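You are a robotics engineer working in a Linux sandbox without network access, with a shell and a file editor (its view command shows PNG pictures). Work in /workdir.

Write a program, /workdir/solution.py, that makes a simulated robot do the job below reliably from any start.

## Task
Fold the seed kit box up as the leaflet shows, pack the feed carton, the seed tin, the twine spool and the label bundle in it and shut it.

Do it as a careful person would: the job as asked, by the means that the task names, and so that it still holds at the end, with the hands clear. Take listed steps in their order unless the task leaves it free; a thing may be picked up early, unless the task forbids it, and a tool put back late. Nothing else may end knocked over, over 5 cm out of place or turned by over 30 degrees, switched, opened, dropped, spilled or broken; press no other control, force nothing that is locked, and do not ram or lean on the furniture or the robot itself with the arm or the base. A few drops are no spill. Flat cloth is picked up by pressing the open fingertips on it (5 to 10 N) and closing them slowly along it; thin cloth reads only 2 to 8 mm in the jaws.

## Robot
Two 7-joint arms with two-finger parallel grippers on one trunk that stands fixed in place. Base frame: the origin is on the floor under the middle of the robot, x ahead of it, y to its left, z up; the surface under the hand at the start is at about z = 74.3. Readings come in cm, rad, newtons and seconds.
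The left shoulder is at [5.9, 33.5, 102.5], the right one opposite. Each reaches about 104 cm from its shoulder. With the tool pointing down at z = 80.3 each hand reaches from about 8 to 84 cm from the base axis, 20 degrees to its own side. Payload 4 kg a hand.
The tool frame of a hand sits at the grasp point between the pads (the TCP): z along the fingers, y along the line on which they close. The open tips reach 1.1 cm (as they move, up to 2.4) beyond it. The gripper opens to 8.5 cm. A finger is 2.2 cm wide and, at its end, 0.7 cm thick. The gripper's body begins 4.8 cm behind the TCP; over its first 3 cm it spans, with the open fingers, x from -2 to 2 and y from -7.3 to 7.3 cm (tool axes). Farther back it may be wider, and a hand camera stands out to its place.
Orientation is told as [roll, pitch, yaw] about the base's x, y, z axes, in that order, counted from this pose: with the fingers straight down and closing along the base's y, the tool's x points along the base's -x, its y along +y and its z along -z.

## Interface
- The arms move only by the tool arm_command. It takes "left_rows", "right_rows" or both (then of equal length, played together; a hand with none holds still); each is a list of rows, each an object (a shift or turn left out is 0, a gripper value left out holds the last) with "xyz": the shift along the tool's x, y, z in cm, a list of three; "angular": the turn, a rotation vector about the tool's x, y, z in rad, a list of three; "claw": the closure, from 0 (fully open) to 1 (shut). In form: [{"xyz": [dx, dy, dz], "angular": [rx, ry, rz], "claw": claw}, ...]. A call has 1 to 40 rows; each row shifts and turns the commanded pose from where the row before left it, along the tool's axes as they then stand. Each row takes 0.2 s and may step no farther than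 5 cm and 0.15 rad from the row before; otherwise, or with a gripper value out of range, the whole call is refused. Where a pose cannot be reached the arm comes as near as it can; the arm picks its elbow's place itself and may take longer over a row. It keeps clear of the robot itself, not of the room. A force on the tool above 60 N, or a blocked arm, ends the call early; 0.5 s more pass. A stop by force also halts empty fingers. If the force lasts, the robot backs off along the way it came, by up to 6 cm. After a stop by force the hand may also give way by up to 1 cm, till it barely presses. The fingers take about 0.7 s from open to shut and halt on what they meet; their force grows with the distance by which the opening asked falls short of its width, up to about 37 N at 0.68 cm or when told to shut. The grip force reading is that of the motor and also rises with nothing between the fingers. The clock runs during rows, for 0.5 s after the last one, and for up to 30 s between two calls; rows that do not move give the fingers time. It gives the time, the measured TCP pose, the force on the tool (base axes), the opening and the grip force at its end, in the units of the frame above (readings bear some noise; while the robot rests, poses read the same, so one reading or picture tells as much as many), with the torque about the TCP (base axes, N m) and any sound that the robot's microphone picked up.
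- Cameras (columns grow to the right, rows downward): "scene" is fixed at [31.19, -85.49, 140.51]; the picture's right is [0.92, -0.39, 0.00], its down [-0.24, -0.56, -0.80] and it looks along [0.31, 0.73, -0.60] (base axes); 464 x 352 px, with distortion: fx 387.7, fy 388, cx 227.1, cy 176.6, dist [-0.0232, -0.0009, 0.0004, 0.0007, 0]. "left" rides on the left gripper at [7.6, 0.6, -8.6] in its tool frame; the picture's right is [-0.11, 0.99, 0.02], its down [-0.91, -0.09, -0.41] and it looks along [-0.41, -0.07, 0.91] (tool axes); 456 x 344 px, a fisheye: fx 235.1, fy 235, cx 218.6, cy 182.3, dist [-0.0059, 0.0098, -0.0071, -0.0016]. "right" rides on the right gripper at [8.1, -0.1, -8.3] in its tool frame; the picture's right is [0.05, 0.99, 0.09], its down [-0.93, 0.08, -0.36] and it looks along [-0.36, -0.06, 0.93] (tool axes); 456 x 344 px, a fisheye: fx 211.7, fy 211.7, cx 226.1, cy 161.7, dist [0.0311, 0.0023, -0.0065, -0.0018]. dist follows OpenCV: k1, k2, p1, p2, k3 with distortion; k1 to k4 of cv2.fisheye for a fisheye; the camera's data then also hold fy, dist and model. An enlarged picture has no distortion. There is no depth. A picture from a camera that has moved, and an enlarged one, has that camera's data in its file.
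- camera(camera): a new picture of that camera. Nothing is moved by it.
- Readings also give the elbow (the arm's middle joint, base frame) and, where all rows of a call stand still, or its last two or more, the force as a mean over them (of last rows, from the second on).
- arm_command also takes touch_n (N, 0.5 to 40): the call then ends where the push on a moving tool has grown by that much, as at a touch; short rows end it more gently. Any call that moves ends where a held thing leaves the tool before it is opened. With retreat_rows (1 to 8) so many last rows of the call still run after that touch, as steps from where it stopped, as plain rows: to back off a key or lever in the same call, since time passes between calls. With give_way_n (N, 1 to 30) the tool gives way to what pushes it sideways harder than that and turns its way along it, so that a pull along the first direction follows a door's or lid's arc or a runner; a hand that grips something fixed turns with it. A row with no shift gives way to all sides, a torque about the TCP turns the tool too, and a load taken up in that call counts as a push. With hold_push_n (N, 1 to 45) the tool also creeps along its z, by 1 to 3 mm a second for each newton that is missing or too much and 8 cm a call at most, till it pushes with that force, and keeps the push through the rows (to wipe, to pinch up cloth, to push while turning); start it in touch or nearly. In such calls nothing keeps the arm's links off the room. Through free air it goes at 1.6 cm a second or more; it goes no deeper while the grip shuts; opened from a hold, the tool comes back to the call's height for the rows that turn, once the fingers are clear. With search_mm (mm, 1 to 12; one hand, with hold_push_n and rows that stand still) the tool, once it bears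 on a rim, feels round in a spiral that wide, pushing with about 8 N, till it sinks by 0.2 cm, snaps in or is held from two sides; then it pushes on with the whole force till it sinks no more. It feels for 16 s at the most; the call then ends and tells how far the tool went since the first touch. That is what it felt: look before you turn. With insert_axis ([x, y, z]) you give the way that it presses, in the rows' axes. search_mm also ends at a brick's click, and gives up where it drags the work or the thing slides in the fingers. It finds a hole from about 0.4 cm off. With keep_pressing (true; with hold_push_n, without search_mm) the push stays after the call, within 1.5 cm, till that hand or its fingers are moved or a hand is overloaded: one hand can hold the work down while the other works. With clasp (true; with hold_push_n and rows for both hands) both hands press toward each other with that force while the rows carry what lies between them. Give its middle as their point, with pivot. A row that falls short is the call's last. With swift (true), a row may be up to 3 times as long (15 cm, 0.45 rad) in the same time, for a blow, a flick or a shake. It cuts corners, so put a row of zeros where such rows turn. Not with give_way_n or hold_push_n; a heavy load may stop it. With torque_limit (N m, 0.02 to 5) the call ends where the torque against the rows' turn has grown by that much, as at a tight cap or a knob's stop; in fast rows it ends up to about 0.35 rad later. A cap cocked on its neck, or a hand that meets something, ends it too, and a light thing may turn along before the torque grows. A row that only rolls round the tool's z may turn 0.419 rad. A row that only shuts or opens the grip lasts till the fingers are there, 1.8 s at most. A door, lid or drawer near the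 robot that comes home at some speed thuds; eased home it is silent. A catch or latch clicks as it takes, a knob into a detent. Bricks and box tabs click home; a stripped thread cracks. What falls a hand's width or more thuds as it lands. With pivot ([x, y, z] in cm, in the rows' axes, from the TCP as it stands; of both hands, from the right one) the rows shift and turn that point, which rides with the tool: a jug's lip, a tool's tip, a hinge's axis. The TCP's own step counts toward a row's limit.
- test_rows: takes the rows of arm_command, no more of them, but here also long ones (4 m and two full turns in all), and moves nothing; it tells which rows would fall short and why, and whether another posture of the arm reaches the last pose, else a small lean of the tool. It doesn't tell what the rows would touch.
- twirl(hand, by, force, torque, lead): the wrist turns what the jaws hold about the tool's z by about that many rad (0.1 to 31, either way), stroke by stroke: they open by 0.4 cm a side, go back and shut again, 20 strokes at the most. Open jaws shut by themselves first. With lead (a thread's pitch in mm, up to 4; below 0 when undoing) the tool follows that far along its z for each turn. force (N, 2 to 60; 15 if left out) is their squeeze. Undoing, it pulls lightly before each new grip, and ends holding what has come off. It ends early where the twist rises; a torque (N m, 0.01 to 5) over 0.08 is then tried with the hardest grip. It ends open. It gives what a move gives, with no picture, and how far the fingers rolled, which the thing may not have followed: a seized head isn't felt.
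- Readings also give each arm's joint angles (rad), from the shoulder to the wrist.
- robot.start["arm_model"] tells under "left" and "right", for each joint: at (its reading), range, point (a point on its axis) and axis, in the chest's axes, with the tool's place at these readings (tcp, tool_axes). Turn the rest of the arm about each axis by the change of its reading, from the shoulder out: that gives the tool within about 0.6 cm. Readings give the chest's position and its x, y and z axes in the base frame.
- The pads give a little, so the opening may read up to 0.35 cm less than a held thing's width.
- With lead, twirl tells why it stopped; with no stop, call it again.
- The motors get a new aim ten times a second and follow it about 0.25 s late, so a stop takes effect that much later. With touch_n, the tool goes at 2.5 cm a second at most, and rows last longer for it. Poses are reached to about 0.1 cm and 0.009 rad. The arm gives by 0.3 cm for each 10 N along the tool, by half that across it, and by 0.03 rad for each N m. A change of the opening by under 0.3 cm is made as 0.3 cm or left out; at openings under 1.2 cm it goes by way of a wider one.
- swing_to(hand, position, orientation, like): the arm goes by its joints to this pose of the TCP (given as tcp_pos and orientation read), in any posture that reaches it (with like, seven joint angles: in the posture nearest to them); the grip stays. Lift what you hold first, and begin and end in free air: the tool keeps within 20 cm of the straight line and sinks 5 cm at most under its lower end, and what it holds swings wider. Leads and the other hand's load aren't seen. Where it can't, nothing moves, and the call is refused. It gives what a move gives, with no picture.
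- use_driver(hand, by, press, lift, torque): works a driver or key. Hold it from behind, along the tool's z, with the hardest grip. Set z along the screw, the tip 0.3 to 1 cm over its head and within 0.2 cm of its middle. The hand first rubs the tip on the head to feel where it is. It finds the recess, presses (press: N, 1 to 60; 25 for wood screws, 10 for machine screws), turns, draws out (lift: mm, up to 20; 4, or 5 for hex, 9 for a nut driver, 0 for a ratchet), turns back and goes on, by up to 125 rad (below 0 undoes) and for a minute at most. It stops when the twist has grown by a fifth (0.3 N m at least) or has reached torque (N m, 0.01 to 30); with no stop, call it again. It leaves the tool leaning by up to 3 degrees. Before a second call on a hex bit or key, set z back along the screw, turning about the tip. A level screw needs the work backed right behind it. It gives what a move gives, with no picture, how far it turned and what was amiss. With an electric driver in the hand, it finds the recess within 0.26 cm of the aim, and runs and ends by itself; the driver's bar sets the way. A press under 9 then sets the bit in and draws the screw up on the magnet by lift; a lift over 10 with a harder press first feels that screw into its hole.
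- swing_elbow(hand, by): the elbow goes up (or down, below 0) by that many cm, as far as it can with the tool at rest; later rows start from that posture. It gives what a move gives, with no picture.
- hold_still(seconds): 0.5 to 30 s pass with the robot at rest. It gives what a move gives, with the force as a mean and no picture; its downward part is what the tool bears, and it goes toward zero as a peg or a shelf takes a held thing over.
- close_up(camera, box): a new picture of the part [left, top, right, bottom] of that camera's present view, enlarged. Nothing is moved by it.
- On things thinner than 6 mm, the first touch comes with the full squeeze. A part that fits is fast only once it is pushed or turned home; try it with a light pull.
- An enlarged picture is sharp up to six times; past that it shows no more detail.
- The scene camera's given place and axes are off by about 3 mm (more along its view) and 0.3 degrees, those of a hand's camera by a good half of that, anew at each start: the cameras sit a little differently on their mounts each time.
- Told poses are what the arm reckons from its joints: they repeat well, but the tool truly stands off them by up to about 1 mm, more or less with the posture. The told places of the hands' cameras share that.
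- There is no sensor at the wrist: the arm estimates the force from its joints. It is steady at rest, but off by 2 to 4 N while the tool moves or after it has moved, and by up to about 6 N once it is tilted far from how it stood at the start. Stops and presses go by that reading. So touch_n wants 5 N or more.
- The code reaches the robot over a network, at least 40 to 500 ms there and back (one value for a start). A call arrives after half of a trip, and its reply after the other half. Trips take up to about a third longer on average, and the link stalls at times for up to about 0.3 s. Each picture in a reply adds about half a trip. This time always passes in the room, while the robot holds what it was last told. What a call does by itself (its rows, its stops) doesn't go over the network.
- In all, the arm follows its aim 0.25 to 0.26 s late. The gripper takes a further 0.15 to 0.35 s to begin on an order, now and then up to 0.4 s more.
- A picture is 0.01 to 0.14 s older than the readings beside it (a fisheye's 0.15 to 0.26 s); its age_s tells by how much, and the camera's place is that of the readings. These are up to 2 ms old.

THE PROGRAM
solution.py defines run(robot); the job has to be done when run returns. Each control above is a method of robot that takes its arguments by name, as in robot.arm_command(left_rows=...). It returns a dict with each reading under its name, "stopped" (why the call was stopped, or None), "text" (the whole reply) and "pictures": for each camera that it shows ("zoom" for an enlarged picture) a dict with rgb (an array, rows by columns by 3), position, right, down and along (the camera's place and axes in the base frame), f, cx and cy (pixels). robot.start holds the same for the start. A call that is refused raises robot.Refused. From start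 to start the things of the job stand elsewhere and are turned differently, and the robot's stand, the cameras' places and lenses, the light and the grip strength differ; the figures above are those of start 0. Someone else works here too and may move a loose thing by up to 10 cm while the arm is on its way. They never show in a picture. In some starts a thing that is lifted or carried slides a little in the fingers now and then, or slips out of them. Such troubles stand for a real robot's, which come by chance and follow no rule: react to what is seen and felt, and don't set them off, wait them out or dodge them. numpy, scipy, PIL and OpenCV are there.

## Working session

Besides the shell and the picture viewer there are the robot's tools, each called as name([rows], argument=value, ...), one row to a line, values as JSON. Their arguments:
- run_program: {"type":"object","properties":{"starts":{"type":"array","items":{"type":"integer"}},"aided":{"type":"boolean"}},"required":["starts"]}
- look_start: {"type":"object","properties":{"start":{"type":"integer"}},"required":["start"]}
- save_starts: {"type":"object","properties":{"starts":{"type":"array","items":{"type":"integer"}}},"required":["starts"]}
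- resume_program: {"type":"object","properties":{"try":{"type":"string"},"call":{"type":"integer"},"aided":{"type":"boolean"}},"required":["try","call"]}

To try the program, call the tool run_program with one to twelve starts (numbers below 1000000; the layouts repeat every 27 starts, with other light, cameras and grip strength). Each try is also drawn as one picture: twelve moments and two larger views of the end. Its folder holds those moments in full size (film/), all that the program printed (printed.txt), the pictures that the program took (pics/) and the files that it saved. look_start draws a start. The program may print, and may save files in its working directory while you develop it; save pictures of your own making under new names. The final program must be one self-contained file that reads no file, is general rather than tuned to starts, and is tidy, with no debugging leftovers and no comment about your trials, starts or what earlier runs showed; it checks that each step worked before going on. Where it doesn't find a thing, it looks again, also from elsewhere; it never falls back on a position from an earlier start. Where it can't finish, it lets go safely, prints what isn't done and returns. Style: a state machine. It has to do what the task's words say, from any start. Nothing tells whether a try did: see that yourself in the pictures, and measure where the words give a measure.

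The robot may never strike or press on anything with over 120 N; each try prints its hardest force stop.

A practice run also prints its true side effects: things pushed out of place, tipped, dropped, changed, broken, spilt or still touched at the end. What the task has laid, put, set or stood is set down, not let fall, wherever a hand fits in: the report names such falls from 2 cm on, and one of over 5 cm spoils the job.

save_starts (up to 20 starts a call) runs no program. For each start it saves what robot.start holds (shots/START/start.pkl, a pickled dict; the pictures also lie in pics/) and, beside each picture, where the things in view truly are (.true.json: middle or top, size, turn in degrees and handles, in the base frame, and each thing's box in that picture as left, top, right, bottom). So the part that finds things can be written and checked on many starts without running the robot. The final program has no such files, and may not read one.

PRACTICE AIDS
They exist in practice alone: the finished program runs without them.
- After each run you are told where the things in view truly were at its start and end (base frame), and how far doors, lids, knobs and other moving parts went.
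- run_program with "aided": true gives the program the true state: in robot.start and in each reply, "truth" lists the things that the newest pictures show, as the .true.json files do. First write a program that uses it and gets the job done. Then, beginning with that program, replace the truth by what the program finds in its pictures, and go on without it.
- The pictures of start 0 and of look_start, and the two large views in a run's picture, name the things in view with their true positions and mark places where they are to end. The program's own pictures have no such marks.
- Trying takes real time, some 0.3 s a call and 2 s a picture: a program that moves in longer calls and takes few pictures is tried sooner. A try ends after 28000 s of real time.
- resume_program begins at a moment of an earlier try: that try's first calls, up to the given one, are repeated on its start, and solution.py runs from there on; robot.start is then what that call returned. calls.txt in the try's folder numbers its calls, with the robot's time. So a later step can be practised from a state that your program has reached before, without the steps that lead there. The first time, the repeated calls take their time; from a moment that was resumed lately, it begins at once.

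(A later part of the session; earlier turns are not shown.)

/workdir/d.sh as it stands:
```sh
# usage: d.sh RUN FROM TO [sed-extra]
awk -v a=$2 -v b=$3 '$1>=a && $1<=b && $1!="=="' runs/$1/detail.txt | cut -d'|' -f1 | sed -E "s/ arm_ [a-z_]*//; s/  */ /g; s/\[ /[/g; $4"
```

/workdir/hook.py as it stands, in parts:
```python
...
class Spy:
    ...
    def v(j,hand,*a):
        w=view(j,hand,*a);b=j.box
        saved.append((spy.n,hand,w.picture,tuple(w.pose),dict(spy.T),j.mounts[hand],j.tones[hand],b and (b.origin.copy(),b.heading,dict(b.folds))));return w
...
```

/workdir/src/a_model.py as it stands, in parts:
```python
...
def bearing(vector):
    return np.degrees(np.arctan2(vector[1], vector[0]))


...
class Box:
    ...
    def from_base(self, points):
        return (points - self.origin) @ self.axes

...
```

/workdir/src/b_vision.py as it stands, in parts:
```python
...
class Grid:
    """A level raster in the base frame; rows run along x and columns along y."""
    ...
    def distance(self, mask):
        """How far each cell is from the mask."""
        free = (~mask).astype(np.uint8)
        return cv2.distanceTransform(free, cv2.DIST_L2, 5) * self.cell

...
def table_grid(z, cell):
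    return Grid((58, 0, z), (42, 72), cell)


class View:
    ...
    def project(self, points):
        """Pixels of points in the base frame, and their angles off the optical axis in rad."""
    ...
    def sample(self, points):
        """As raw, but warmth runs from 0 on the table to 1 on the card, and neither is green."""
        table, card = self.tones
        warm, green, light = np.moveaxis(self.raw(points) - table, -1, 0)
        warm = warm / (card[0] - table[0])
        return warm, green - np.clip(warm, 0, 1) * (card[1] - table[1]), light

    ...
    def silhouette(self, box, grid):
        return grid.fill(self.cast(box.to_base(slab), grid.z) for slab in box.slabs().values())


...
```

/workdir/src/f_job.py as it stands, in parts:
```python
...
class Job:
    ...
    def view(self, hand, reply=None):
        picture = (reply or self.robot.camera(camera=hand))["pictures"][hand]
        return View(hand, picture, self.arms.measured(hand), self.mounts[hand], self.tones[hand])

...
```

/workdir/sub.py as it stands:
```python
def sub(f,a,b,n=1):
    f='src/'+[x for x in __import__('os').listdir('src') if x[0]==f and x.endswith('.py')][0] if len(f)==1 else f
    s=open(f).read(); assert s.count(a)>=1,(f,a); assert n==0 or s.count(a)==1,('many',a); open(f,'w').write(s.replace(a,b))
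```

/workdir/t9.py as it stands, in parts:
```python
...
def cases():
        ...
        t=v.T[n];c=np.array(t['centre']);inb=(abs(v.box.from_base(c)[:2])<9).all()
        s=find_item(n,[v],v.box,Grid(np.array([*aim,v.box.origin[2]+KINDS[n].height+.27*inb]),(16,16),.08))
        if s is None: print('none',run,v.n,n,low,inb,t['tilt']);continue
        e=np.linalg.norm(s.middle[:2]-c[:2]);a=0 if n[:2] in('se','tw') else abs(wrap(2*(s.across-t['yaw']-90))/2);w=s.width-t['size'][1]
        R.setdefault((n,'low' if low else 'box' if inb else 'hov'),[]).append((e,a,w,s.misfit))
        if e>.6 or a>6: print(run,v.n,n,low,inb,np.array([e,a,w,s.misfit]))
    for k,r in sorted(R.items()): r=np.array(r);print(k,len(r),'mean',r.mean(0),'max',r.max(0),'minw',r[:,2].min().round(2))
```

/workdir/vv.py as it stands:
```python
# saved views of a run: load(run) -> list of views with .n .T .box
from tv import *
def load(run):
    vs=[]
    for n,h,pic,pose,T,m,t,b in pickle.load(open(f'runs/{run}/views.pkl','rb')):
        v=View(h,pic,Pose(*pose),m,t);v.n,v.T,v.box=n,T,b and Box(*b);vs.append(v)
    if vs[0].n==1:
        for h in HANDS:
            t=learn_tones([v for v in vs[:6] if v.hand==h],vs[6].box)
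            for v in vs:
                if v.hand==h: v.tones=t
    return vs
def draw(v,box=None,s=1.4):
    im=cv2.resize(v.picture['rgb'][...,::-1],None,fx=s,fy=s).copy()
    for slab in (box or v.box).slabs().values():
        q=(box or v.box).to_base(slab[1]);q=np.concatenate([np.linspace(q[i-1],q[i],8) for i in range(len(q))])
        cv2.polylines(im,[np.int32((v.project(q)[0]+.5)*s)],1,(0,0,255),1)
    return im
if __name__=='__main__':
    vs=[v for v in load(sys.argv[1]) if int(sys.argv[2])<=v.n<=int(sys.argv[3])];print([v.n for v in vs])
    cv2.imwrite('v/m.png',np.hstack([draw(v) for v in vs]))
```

```bash
cd /workdir && mkdir -p bak/052 && cp src/*.py bak/052/ && cat sub.py tv.py | head -60; grep -n "middle" src/f_job.py src/g_states.py | wc -l; ./d.sh 052_start43 32 38 | cut -c1-170; ./d.sh 052_start45 49 56 | cut -c1-170;  grep TEXT runs/052_start45/printed.txt | cut -c1-300; awk '$1>=49 && $1<=55' runs/052_start45/detail.txt | cut -d'|' -f2
```

```text
def sub(f,a,b,n=1):
    f='src/'+[x for x in __import__('os').listdir('src') if x[0]==f and x.endswith('.py')][0] if len(f)==1 else f
    s=open(f).read(); assert s.count(a)>=1,(f,a); assert n==0 or s.count(a)==1,('many',a); open(f,'w').write(s.replace(a,b))
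import pickle,json,glob,time,sys
for f in sorted(glob.glob('src/[a-d]_*.py')): exec(open(f).read())
np.set_printoptions(precision=2,suppress=True,linewidth=200)
NAMES=('feed carton','seed tin','twine spool','label bundle')
def truth(s):
    T={}
    for f in glob.glob(f'shots/{s}/pics/*.true.json'):
        for t in json.load(open(f))['things']: T[t['name']]=t
    return T
def shot_views(s):
    st=pickle.load(open(f'shots/{s}/start.pkl','rb'));a=Arms(type('R',(),{'start':st}))
    vs=[View(h,st['pictures'][h],a.measured(h),np.zeros(6),None) for h in HANDS]
    for v in vs: v.tones=learn_tones([v],true_box(truth(s)))
    return vs
def run_views(d):
    vs=[]
    for tag,h,pic,pose,T in pickle.load(open(d+'/views.pkl','rb')):
        v=View(h,pic,Pose(*pose),np.zeros(6),None);v.tag,v.T=tag,T;vs.append(v)
    for h in HANDS:
        t=learn_tones([v for v in vs[:6] if v.hand==h],true_box(truth(int(d.split("start")[1])%27)))
        for v in vs:
            if v.hand==h: v.tones=t
    return vs
def true_box(T):
    t=T['seed kit box'];c=np.array(t['centre']);a=t['yaw']-90
    for k in ('lid flap','lid'):
        q=T.get('seed kit box '+k)
        if q and np.hypot(*(c-q['pivot'])[:2])>12: a=bearing(c-q['pivot']);break
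    return Box((c[0],c[1],t['foot_top_z'][0]),a%360,{})
20
32:1022 l [-15.5 -13.6 0.8] F[1 1 0] w0.0 g28 r [-15.6 13.7 0.6] F[0 1 1] w0.0 g30 err [-0.01 -0.03] -0.0 t0 
33:1023 l [-14.8 -12.4 0.2] F[-2 1 3] w0.0 g29 r [-15. 12.8 -0.1] F[-2 1 3] w0.0 g30 err [-0.01 -0.03] -0.0 t0 
34:1025 l [-14.7 -12.6 0.4] F[0 -2 7] w0.0 g28 r [-15. 12.8 -0.2] F[0 0 1] w0.0 g30 err [0.31 -3.15] -2.4 t0 
35:1026 l [-14.7 -12.5 0.4] F[0 -2 6] w0.0 g29 r [-12. 8.1 0.2] F[-1 2 7] w0.0 g27 err [0.31 -3.15] -2.4 t0 
36:1027 l [-15. -13.1 16.2] F[0 0 -1] w0.0 g29 r [-15. 13. 16.1] F[0 0 1] w0.0 g30 err [0.31 -3.25] -2.4 t0 
37:1028 l [8. -13.1 20.2] F[-1 0 0] w0.0 g29 r [-15. 13. 16.] F[0 0 1] w0.0 g30 err [0.31 -3.25] -2.4 t0 
38:1029 l [8.9 -0.1 22.2] F[1 0 0] w8.51 g0 r [-22. -0. 24.] F[0 1 0] w8.51 g0 err [0.31 -3.25] -2.4 t0 
49:1057 l [-0. -9.6 3.7] F[1 0 1] w0.32 g26 r [-20. 0. 13.9] F[1 -1 0] w0.0 g35 err [0. 0.09] 0.0 t1 Ls89 Rs-6 Rbe-2 Rw-1 
50:1058 l [-0.3 -8.8 3.5] F[-2 8 0] w0.41 g27 r [-20. 4.8 14. ] F[1 -1 1] w0.0 g34 err [0.2 1.1] -3.0 t0 Ls86 Rs-6 Rbe-2 Rw-1 
51:1059 l [-0.1 -6.5 2.4] F[0 5 9] w0.56 g29 r [-20. 4.8 14. ] F[0 0 1] w0.0 g34 err [0.4 0.6] -5.0 t0 Ls140 Lfe-4 Lbe-4 Rbe-2 Rw-1 
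52 hold fold_far_side:1059 l [-0.2 -6.4 2.2] F[2 6 5] w0.41 g26 r [-20. 4.8 14. ] F[0 0 1] w0.0 g35 err [0.4 0.6] -5.0 t0 Ls145 Lfe-19 Lbe-19 Rbe-2 B-1 Rw-1 
53:1060 l [-0.1 -9.3 3.7] F[0 7 3] w0.43 g27 r [-20. 4.8 14. ] F[-1 0 1] w0.0 g34 err [0.6 0.7] -4.0 t1 Ls84 Lfe-7 Lbe-8 Rbe-2 F1 B-2 Rw-1 
54:1061 l [0.1 -9.2 3.6] F[0 1 2] w3.0 g0 r [-20. 4.8 13.9] F[-1 0 1] w0.0 g34 err [0.6 0.8] -4.0 t0 Ls84 Lfe-7 Lbe-8 Rbe-2 F1 Rw-1 
55 l [0.1 -9.2 3.6] F[1 1 2] w3.0 g0 r [-20. 4.8 13.9] F[-1 0 1] w0.0 g34 err [0.6 0.8] -4.0 t0 Ls84 Lfe-7 Lbe-8 Rbe-2 F1 Rw-1 
56 l [0.1 -9.2 3.6] F[1 1 2] w3.0 g0 r [-20. 4.8 21.9] F[0 -1 1] w0.0 g34 err [0.6 0.8] -4.0 t0 Ls84 Rs1 Lfe-7 Lbe-8 Rbe-2 F1 Rw-1 
  TEXT 54 fold_far_side:1061 left hand out of reach, approached as far as the arm can: row 1 (row 1: the arm can't take that pose from this posture; short by 0.0 cm and 0.052 rad)
 [ 15  48  -1  89 -43  45 110] [  7  25 -22 103  11  54 -37]
 [ 14  51   0  84 -42  48 107] [  7  25 -22 103  11  54 -37]
 [ -9  76 -48 132  -3 -72 126] [  7  25 -22 103  11  54 -37]
 [ -9  76 -48 132  -3 -72 126] [  7  25 -22 103  11  54 -37]
 [ 12  53  -4  78 -34  53  98] [  7  25 -22 103  11  54 -37]
 [ 12  53  -4  77 -33  54  98] [  7  25 -22 103  11  54 -37]
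 [ 12  53  -4  77 -33  54  98] [  7  25 -22 103  11  54 -37]
```

```bash
cd /workdir && cat runs/052_start45/printed.txt | cut -c1-200; ./d.sh 052_start45 43 48 | cut -c1-170; ./d.sh 052_start45 61 72 | cut -c1-170; grep -E "^(49|50|51|52|53) " runs/052_start45/calls.txt; ls runs/052_start45/film; python3 vv.py 052_start45 60 66
```

```text
  TEXT 54 fold_far_side:1061 left hand out of reach, approached as far as the arm can: row 1 (row 1: the arm can't take that pose from this posture; short by 0.0 cm and 0.052 rad)
43-54 fold_far_side err [0.6 0.8] -4.0 t0 q0.97 Ls84 Lfe-7 Lbe-8 Rbe-2 F1 Rw-1
Trying to fold the far side up: an arm fell short.
The box is folded, packed and shut.
box [50.81  3.36 74.89] 90.18486008166181 edge [ 0.08 38.3 ] feed c [ 2.  -0.7  1.2] seed t [-0.   5.4  1.3] twine  [ 0.  -5.9  1.3] label  [-5.3  0.   1.1]
43 swin slide:1029 l [9. 0.1 22. ] F[0 0 0] w8.53 g0 r [-21.9 0. 24. ] F[0 -1 1] w8.48 g0 err [-0.09 -0.08] 0.3 t0 Rbe-2 Rw-1 
44:1050 l [-0. -12.2 4.5] F[0 0 0] w8.53 g0 r [-2.9 14.2 0.7] F[1 -2 1] w0.0 g34 err [0.01 -0.01] 0.0 t0 Rbe-2 Rw-1 
45:1052 l [-0. -12.2 4.6] F[1 1 0] w8.53 g0 r [-3. 14.1 -1.2] F[1 -2 1] w0.0 g35 err [-0.01 0.29] 0.0 t15 Rs-1 Rbe-2 Rw-1 
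46:1053 l [0. -12.2 4.6] F[0 -2 2] w1.76 g9 r [-3. 14.2 -1.2] F[0 -1 3] w0.0 g34 err [-0.01 0.29] 0.0 t12 Ls16 Rs-6 Rbe-2 Rw-1 
47:1054 l [0. -12.1 4.6] F[0 0 1] w1.72 g8 r [-20. 0. 13.9] F[1 -1 0] w0.0 g34 err [-0.01 0.29] 0.0 t11 Ls16 Rs-6 Rbe-2 Rw-1 
48:1055 l [-0. -12.1 4.6] F[1 1 1] w0.32 g26 r [-20. 0. 13.9] F[1 -1 0] w0.0 g34 err [0.06 -0.71] 0.0 t5 Ls53 Rs-6 Rbe-2 Rw-1 
61 l [9. -0.5 22. ] F[1 0 2] w8.48 g0 r [-22. 0. 24.] F[0 0 2] w8.48 g0 err [0.6 0.8] -4.0 t0 Ls84 Rs1 Lfe-7 Rfe1 Lbe-8 Rbe-2 F1 Rw-1 
64 l [9.1 -0.5 22. ] F[1 -2 0] w8.48 g0 r [-22. 0. 24.] F[2 -1 1] w8.48 g0 err [0.6 0.8] -4.0 t0 Ls84 Rs1 Lfe-7 Rfe1 Lbe-8 Rbe-2 F1 Rw-1 
65 swin l [9.1 -0.5 22. ] F[1 -1 0] w8.48 g0 r [-22. 0. 24.] F[1 0 0] w8.48 g0 err [0.6 0.8] -4.0 t0 Ls84 Rs1 Lfe-7 Rfe1 Lbe-8 Rbe-2 F1 Rw-1 
66 swin l [9. -0.5 22. ] F[1 0 -1] w8.48 g0 r [-22. 0. 24.] F[1 0 0] w8.48 g0 err [0.6 0.8] -4.0 t0 Ls84 Rs1 Lfe-7 Rfe1 Lbe-8 Rbe-2 F1 Rw-1 
67:1043 l [0. -10.5 3.7] F[2 -1 1] w8.48 g0 r [-22.6 -2.5 24. ] F[0 0 1] w8.48 g0 err [-0.06 -0.27] -0.4 t0 Ls84 Rs1 Lfe-7 Rfe1 Lbe-8 Rbe-2 F1 Rw-1 
68:1055 l [-0. -10.4 3.7] F[1 2 2] w0.32 g39 r [-22.6 -2.5 24. ] F[0 0 1] w8.48 g0 err [0.04 -0.36] -1.4 t0 Ls84 Rs1 Lfe-7 Rfe1 Lbe-8 Rbe-2 F1 Rw-1 
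69:1057 l [0. -10.1 3.8] F[0 1 2] w0.32 g38 r [-22.6 -2.5 24. ] F[0 0 1] w8.48 g0 err [0.04 -0.36] -1.4 t0 Ls89 Rs1 Lfe-7 Rfe1 Lbe-8 Rbe-2 F1 Rw-1 
70:1058 l [-0.1 -9.3 3.8] F[2 11 4] w0.43 g40 r [-22. 0. 24.1] F[0 0 1] w8.48 g0 err [0.6 0.6] -5.0 t0 Ls86 Rs1 Lfe-7 Rfe1 Lbe-8 Rbe-2 F1 Rw-1 
71:1059 l [-0. -7.4 2.4] F[2 -1 6] w0.41 g39 r [-22. 0. 24.1] F[-1 0 1] w8.48 g0 err [-0.1 -0.7] 0.0 t0 Ls143 Rs1 Lfe-12 Rfe1 Lbe-12 F1 Rw-1 
72 hold fold_far_side:1059 l [0. -7.3 2.3] F[3 1 4] w0.32 g39 r [-22. 0. 24.1] F[-1 0 1] w8.48 g0 err [-0.1 -0.7] 0.0 t0 Ls145 Rs1 Lfe-22 Rfe1 Lbe-22 F1 Rw-1 
49 102.4 s arm_command
50 104.0 s arm_command
51 107.0 s arm_command
52 118.6 s hold_still
53 121.6 s arm_command
00_0s.png
01_26s.png
02_61s.png
03_85s.png
04_133s.png
05_185s.png
06_264s.png
07_334s.png
08_475s.png
09_600s.png
10_780s.png
11_864s.png
[62, 63]
```

View /workdir/v/m.png

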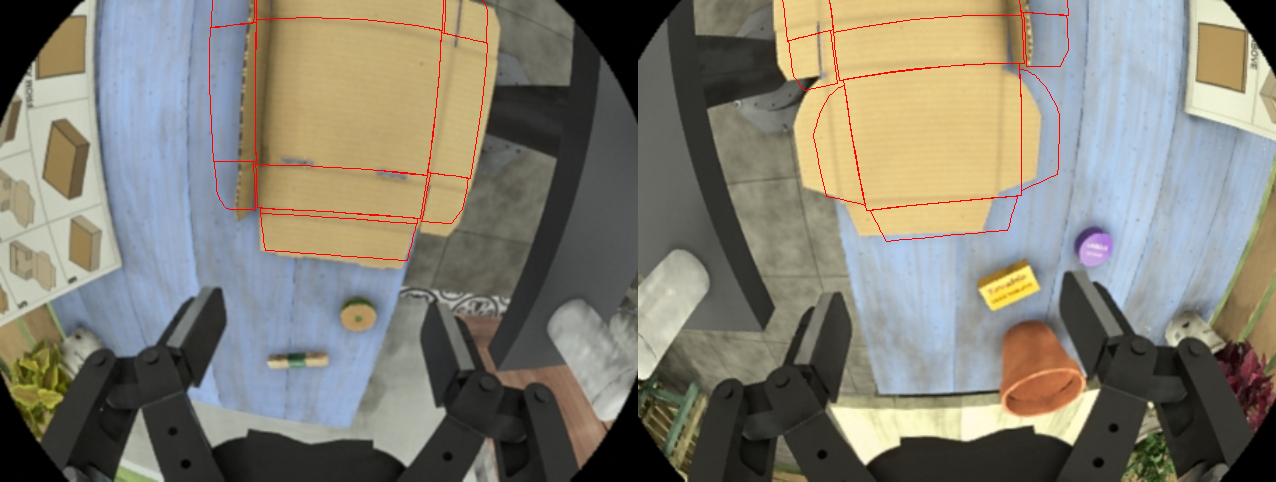

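```bash
cd /workdir && cat > src/c_items.py <<'E'
# ---------------------------------------------------------------------------- the things to pack

# A thing's usual size, the room it needs round its middle, its place in the box and the jaws' line there.
Kind = namedtuple("Kind", "size is_round radius place jaws")
KINDS = {
    "feed carton": Kind((7.5, 4.7, 2.0), False, 4.7, (1.7, -0.35), V),
    "seed tin": Kind((5.4, 5.4, 1.9), True, 2.9, (0.0, 5.55), U),
    "twine spool": Kind((4.65, 4.65, 2.05), True, 2.5, (0.0, -5.85), U),
    "label bundle": Kind((10.1, 1.85, 1.7), False, 5.5, (-5.4, 0.0), U),
}
# Against card only the green part of these things stands out: its share of their length and width.
GREEN_PARTS = {"twine spool": (0.22, 0.22), "label bundle": (0.38, 1)}
Sighting = namedtuple("Sighting", "misfit foot across length width on_edge")


def tones_on(view, grid):
    return [cv2.GaussianBlur(tone, (0, 0), max(0.1 / grid.cell, 0.6)) for tone in view.sample(grid.points)]


def like_table(warm, green, light):
    return (np.abs(warm) < 0.33) & (np.abs(green) < 0.1) & (np.abs(light + 0.1) < 0.45)


def patches(mask, grid):
    """The solid parts of a mask that are neither specks nor larger than any of the things."""
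    disc = cv2.getStructuringElement(cv2.MORPH_ELLIPSE, (int(0.5 / grid.cell) | 1,) * 2)
    mask = cv2.morphologyEx(np.uint8(ndimage.binary_closing(mask, iterations=2)), cv2.MORPH_OPEN, disc)
    labels = ndimage.label(ndimage.binary_fill_holes(mask))[0]
    return (labels == label for label, count in enumerate(np.bincount(labels.ravel()))
            if label and 0.3 < count * grid.cell ** 2 < 70)


def sightings(name, view, box, near, on_edge):
    """Each patch of a thing's colour at the level of its top, and how ill it suits."""
    kind = KINDS[name]
    length, width, height = np.take(kind.size, (0, 2, 1) if on_edge else (0, 1, 2))
    level = box.origin[2] + height
    grid = table_grid(level, 0.2) if near is None else Grid((*near[:2], level), (16, 16), 0.08)
    warm, green, light = tones_on(view, grid)
    on_card = grid.distance(view.silhouette(box, grid)) < 0.5
    leafy, yellow = (green > 0.09) & ((warm < 0.7) | (name == "twine spool")), (warm > 0.6) & (green > 0.06)
    flange = (warm > 0.65) & (green < 0.2) & (light > -0.45) & ~on_card
    mask, hallmark = {"feed carton": (yellow | (warm > 0.8) & ~on_card, yellow),
                      "seed tin": (green < -0.14, None),
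                      "twine spool": (flange | leafy & (on_card | on_edge), None),
                      "label bundle": (leafy | (warm > 0.45) & ~on_card, leafy)}[name]
    ground = np.where(on_card, np.abs(green) < 0.1, like_table(warm, green, light))
    for patch in patches(mask, grid):
        points = grid.points[patch]
        spreads, ways = np.linalg.eigh(np.cov(points[:, :2].T))
        size = np.sqrt(spreads[::-1] * (16 if kind.is_round and not on_edge else 12))
        in_card = on_card[patch].mean() > 0.8
        partial = in_card and name in GREEN_PARTS and not on_edge
        size /= GREEN_PARTS[name] if partial else 1
        misfit = np.hypot(np.log(size[0] / length), (size[1] - width) / 5)
        if misfit < 0.6:
            away = grid.distance(patch)
            clutter = 1 - ground[(away > 0.6) & (away < 1.8)].mean()
            misfit = 0.7 * misfit + 0.3 * clutter if in_card else misfit + clutter
            misfit += hallmark is not None and hallmark[patch].mean() < 0.1
            yield Sighting(misfit, points.mean(axis=0) - height * Z, bearing(ways[:, 0]),
                           *((length, width + 0.2) if partial else size), on_edge)


def find_item(name, views, box, near=None, maybe_on_edge=True):
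    """The best sighting of a thing in these views, anywhere or near a point; None if there is none."""
    for on_edge in (False, True)[:1 + maybe_on_edge]:
        found = [seen for view in views for seen in sightings(name, view, box, near, on_edge) if seen.misfit < 0.45]
        if found:
            return min(found, key=lambda seen: seen.misfit)
    return None


def bare_table(views, grid):
    """The cells that some view shows to be bare table."""
    bare = np.any([like_table(*tones_on(view, grid)) for view in views], axis=0)
    return ndimage.binary_closing(ndimage.binary_opening(bare, iterations=2), iterations=3)


E
python3 - <<'E'
from sub import sub
sub('t9.py',"find_item(n,[v],v.box,Grid(np.array([*aim,v.box.origin[2]+KINDS[n].height+.27*inb]),(16,16),.08))","find_item(n,[v],v.box,aim)")
sub('t9.py',"s.middle","s.foot")
sub('t9.py',"if e>.6 or a>6:","if e>.6 or a>6 or s.on_edge:")
E
cat > t8.py <<'E'
# overview item finder on all saved runs vs truth: best misfit/err and the best false candidate
from vv import *
W=[]
for run in sys.argv[1:]:
    try: vs=load(run[5:]);tb=vs[6].box;assert vs[0].n==1 and tb
    except Exception: continue
    o=[]
    for n,k in KINDS.items():
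        c=next((np.array(v.T[n]['centre']) for v in vs[5:] if n in v.T),None)
        S=[s for v in vs[2:6] for s in sightings(n,v,tb,None,False)];d=lambda s:np.hypot(*(s.foot-c)[:2])
        g=min([s for s in S if d(s)<2.5],key=lambda s:s.misfit,default=None);b=min([s.misfit for s in S if d(s)>=2.5],default=9)
        o.append(f'| {g.misfit:.2f}/{d(g):.1f} {b:.2f}' if g else f'| NONE {b:.2f}')
    print(run[5:],*[x.replace('0.','.') for x in o])
E
python3 t9.py; python3 t8.py runs/049* runs/051* runs/052*
```

```text
none 051_start3 246 feed carton False False 0
052_start35 340 twine spool False True [ 0.06  0.   -2.99  0.13]
('feed carton', 'box') 19 mean [0.14 0.92 0.39 0.08] max [0.5  4.82 0.54 0.13] minw 0.2
('feed carton', 'hov') 27 mean [0.14 0.57 0.13 0.08] max [0.55 1.06 0.23 0.19] minw 0.01
('feed carton', 'low') 14 mean [0.27 0.54 0.04 0.2 ] max [0.46 2.06 0.17 0.31] minw -0.06
('label bundle', 'box') 19 mean [0.1  1.03 0.14 0.18] max [0.28 2.88 0.35 0.25] minw 0.05
('label bundle', 'hov') 27 mean [0.13 0.34 0.18 0.08] max [0.36 0.96 0.29 0.14] minw 0.04
('label bundle', 'low') 13 mean [0.29 0.39 0.1  0.31] max [0.39 0.61 0.19 0.37] minw -0.0
('seed tin', 'box') 19 mean [0.11 0.   0.25 0.1 ] max [0.23 0.   0.42 0.2 ] minw 0.08
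('seed tin', 'hov') 24 mean [0.12 0.   0.13 0.09] max [0.23 0.   0.26 0.42] minw -0.0
('seed tin', 'low') 10 mean [ 0.26  0.   -0.02  0.17] max [0.43 0.   0.11 0.3 ] minw -0.16
('twine spool', 'box') 20 mean [0.08 0.   0.03 0.1 ] max [0.17 0.   0.55 0.25] minw -2.99
('twine spool', 'hov') 25 mean [ 0.08  0.   -0.03  0.05] max [0.14 0.   0.12 0.14] minw -0.11
('twine spool', 'low') 12 mean [ 0.13  0.   -0.08  0.16] max [0.25 0.   0.   0.28] minw -0.16
049_start0 | .10/.2 .47 | .11/.2 9.00 | .10/.1 .66 | .09/.1 1.68
049_start2 | .24/1.2 .60 | .16/.3 9.00 | .04/.3 .66 | .06/.8 2.10
049_start5 | .19/.3 .48 | .04/.1 9.00 | .07/.2 .64 | .07/.3 1.78
049_start7 | .09/.3 .30 | .09/.1 9.00 | .01/.2 .55 | .15/.4 1.59
051_start1 | .16/.2 .32 | .07/.7 9.00 | .08/.3 .61 | .08/.4 1.76
051_start11 | .05/.5 .49 | .13/.2 9.00 | .11/.3 .64 | .15/.8 .87
051_start12 | .09/.2 .49 | .13/.2 9.00 | .02/.2 .61 | .13/.2 1.87
051_start14 | .11/.3 .47 | .14/.2 9.00 | .08/.4 .58 | .17/.4 1.86
051_start3 | .17/.2 .39 | .26/.4 9.00 | .04/.2 .70 | .09/.2 1.62
051_start4 | .07/.4 .64 | .07/.0 9.00 | .09/.0 .63 | .12/.6 1.98
051_start6 | .28/.9 .33 | .24/.2 9.00 | .09/.2 .63 | .17/.6 1.51
051_start9 | .14/.2 .56 | .21/.8 9.00 | .04/.5 .65 | .11/.6 1.64
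052_start17 | .12/.0 .41 | .12/.1 .86 | .02/.3 .57 | .16/.3 1.79
052_start32 | .19/.5 .47 | .04/.0 9.00 | .17/.1 .55 | .08/.3 1.69
052_start35 | .04/.0 .53 | .16/.2 9.00 | .14/.4 .52 | .08/.7 1.91
052_start37 | .11/.2 .56 | .01/.3 9.00 | .11/.2 .68 | .07/.2 .89
052_start39 | .13/.1 .55 | .07/.1 9.00 | .14/.1 .66 | .23/.3 1.97
052_start40 | .13/.2 .47 | .14/.1 .99 | .11/.4 .59 | .10/.6 1.81
052_start42 | .16/.7 .76 | .17/.2 9.00 | .14/.5 .75 | .14/.3 1.95
052_start43 | .17/.5 .41 | .16/.3 9.00 | .12/.5 .53 | .11/.9 1.82
052_start45 | .01/.4 .50 | .03/.4 9.00 | .05/.2 .61 | .14/.5 2.09
```

```bash
cd /workdir && python3 - <<'E'
from sub import sub
sub('c','''    mask, hallmark = {"feed carton": (yellow | (warm > 0.8) & ~on_card, yellow),
                      "seed tin": (green < -0.14, None),
                      "twine spool": (flange | leafy & (on_card | on_edge), None),
                      "label bundle": (leafy | (warm > 0.45) & ~on_card, leafy)}[name]
''','''    mask = {"feed carton": yellow | (warm > 0.6) & ~on_card,
            "seed tin": green < -0.14,
            "twine spool": flange | leafy & (on_card | on_edge),
            "label bundle": leafy | (warm > 0.45) & ~on_card}[name]
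''')
sub('c','''            misfit += hallmark is not None and hallmark[patch].mean() < 0.1
''','''            misfit += name == "label bundle" and leafy[patch].mean() < 0.1
            misfit += name == "feed carton" and (yellow & (light > -0.45))[patch].mean() < 0.3 and not in_card
''')
E
python3 t9.py | grep feed; python3 t8.py runs/049* runs/051* runs/052* | cut -d'|' -f2 | tr '\n' '|'
```

```text
none 051_start3 246 feed carton False False 0
('feed carton', 'box') 19 mean [0.14 0.92 0.39 0.08] max [0.5  4.82 0.54 0.13] minw 0.2
('feed carton', 'hov') 27 mean [0.12 0.53 0.22 0.09] max [0.36 1.11 0.36 0.16] minw 0.11
('feed carton', 'low') 14 mean [0.26 0.49 0.11 0.22] max [0.43 1.42 0.22 0.34] minw 0.02
 .11/.2 .94 | .27/1.3 .92 | .20/.3 .34 | .10/.3 1.23 | .17/.3 .74 | .11/.5 .51 | .12/.1 .52 | .16/.3 .40 | .20/.2 .49 | .43/1.0 1.52 | .28/.9 1.23 | .19/.3 1.52 | .15/.1 1.36 | .23/.5 1.37 | .05/.1 .47 | .13/.2 1.51 | .16/.1 .54 | .17/.2 .93 | .18/.7 .60 | .21/.6 .49 | .04/.4 1.38 |
```

```bash
cd /workdir && cat > t10.py <<'E'
from vv import *
ims=[]
for run in ('049_start5','051_start14','051_start4','051_start6','049_start2'):
    vs=load(run);tb=vs[6].box;n='feed carton';c=next((np.array(v.T[n]['centre']) for v in vs[5:] if n in v.T),None)
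    S=sorted([(s.misfit,i,s) for i,v in enumerate(vs[2:6]) for s in sightings(n,v,tb,None,False) if s.misfit<.6])[:2]
    for m,i,s in S:
        v=vs[2+i];g=Grid(s.foot+2*Z,(8,8),.08)
        w,gr,l=tones_on(v,g);px=v.project(g.points)[0].astype(np.float32)
        rgb=cv2.remap(v.picture['rgb'][...,::-1],px,None,1)
        f=lambda a:np.dstack([np.uint8(np.clip(np.nan_to_num(a),0,1)*255)]*3)
        ims.append(np.vstack([rgb,f(w/2),f(gr*2.5+.5)]));print(run,i,round(m,2),(s.foot-c)[:2],round(s.length,1),round(s.width,1))
cv2.imwrite('v/m.png',np.hstack(ims))
E
python3 t10.py
```

```text
049_start5 3 0.2 [0.28 0.21] 7.8 5.7
049_start5 3 0.34 [-17.36  77.85] 6.1 3.9
051_start14 2 0.16 [ 0.08 -0.26] 8.2 5.3
051_start14 3 0.4 [-16.45  -9.11] 5.4 3.7
051_start4 1 0.43 [-0.97 -0.3 ] 6.9 5.0
051_start6 1 0.28 [-0.15  0.92] 7.9 6.1
051_start6 3 0.3 [0.51 0.74] 8.4 5.8
049_start2 3 0.27 [0.79 1.  ] 8.2 5.5
049_start2 1 0.37 [-0.11  1.61] 7.3 5.5
```

View /workdir/v/m.png

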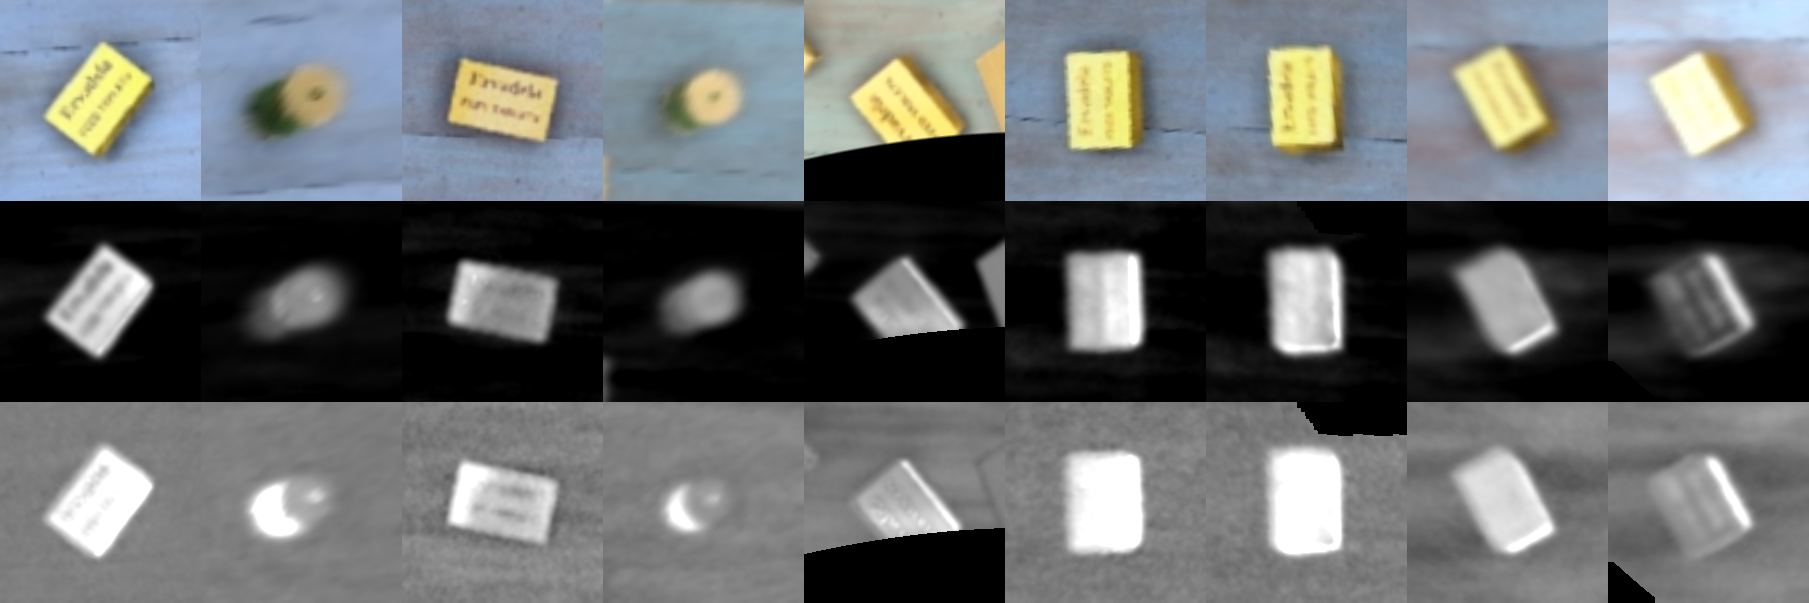

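```bash
cd /workdir && python3 - <<'E'
from sub import sub
sub('c','''    leafy, yellow = (green > 0.09) & ((warm < 0.7) | (name == "twine spool")), (warm > 0.6) & (green > 0.06)
    flange = (warm > 0.65) & (green < 0.2) & (light > -0.45) & ~on_card
    mask = {"feed carton": yellow | (warm > 0.6) & ~on_card,
''','''    leafy = (green > 0.09) & ((warm < 0.7) | (name == "twine spool"))
    pale = (warm > 0.65) & (light > -0.45) & ~on_card
    mask = {"feed carton": pale | (warm > 0.6) & (green > 0.06) & on_card,
''')
sub('c','''"twine spool": flange | leafy''','''"twine spool": pale & (green < 0.2) | leafy''')
sub('c','''            misfit += name == "feed carton" and (yellow & (light > -0.45))[patch].mean() < 0.3 and not in_card
''','''            misfit += name == "feed carton" and np.nanmean(green[patch]) < 0
''')
E
python3 t9.py | grep -v -E "label|seed"; python3 t8.py runs/049* runs/051* runs/052* | cut -d'|' -f2 | tr '\n' '|'; cat > t10.py <<'E'
from t9 import *
for run,v,n,low,aim in cases():
    t=v.T[n];c=np.array(t['centre']);inb=(abs(v.box.from_base(c)[:2])<9).all()
    if n=='feed carton' and not low:
        w,g,l=[np.nanpercentile(a,[25,50]) for a in tones_on(v,Grid(c+Z,(1.6,1.6),.08))]
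        if inb or g[1]<.08 or l[1]<0: print(run[4:],inb,w,g,l[1].round(2))
E
python3 t10.py
```

```text
none 051_start3 246 feed carton False False 0
052_start35 340 twine spool False True [ 0.06  0.   -2.99  0.13]
('feed carton', 'box') 19 mean [0.14 0.92 0.39 0.08] max [0.5  4.82 0.54 0.13] minw 0.2
('feed carton', 'hov') 27 mean [0.12 0.5  0.16 0.08] max [0.37 1.25 0.29 0.16] minw 0.07
('feed carton', 'low') 14 mean [0.22 0.46 0.08 0.22] max [0.42 1.39 0.18 0.32] minw -0.03
('twine spool', 'box') 20 mean [0.08 0.   0.03 0.1 ] max [0.17 0.   0.55 0.25] minw -2.99
('twine spool', 'hov') 25 mean [ 0.08  0.   -0.03  0.05] max [0.14 0.   0.12 0.14] minw -0.11
('twine spool', 'low') 12 mean [ 0.13  0.   -0.08  0.16] max [0.25 0.   0.   0.28] minw -0.16
 .09/.2 .93 | .30/.9 .60 | .19/.3 .57 | .07/.2 .64 | .13/.2 .56 | .09/.5 .53 | .09/.2 .54 | .15/.3 .51 | .19/.2 .52 | .09/.3 .56 | .26/.9 .41 | .18/.2 .59 | .13/.0 .86 | .20/.5 1.46 | .04/.0 .56 | .11/.2 1.62 | .15/.1 .59 | .15/.2 .48 | .17/.7 .61 | .20/.6 .49 | .03/.3 .94 |start0 True [1.92 2.53] [0.26 0.41] 0.11
start2 True [1.87 2.19] [0.27 0.34] 0.24
start7 True [2.16 2.9 ] [0.37 0.55] 0.2
start1 True [2.52 2.97] [0.38 0.48] 0.38
start11 True [1.78 2.  ] [0.26 0.35] 0.07
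start14 True [1.62 1.94] [0.18 0.27] 0.13
start3 True [2.37 2.97] [0.33 0.51] 0.23
start4 True [1.8  2.06] [0.21 0.27] 0.09
start6 True [2.95 3.71] [0.52 0.7 ] 0.47
start9 True [1.67 1.93] [0.19 0.25] 0.33
start17 True [1.67 1.97] [0.21 0.27] 0.49
start32 True [1.33 1.6 ] [0.08 0.13] 0.34
start35 True [1.85 2.23] [0.3  0.42] 0.26
start37 True [2.1  2.52] [0.32 0.46] 0.4
start39 True [1.49 1.75] [0.21 0.28] 0.19
start40 True [2.41 2.89] [0.37 0.53] 0.18
start42 True [1.43 1.65] [0.19 0.27] 0.36
start43 True [1.52 1.77] [0.19 0.25] 0.34
start45 True [1.6  1.92] [0.22 0.31] 0.22
```

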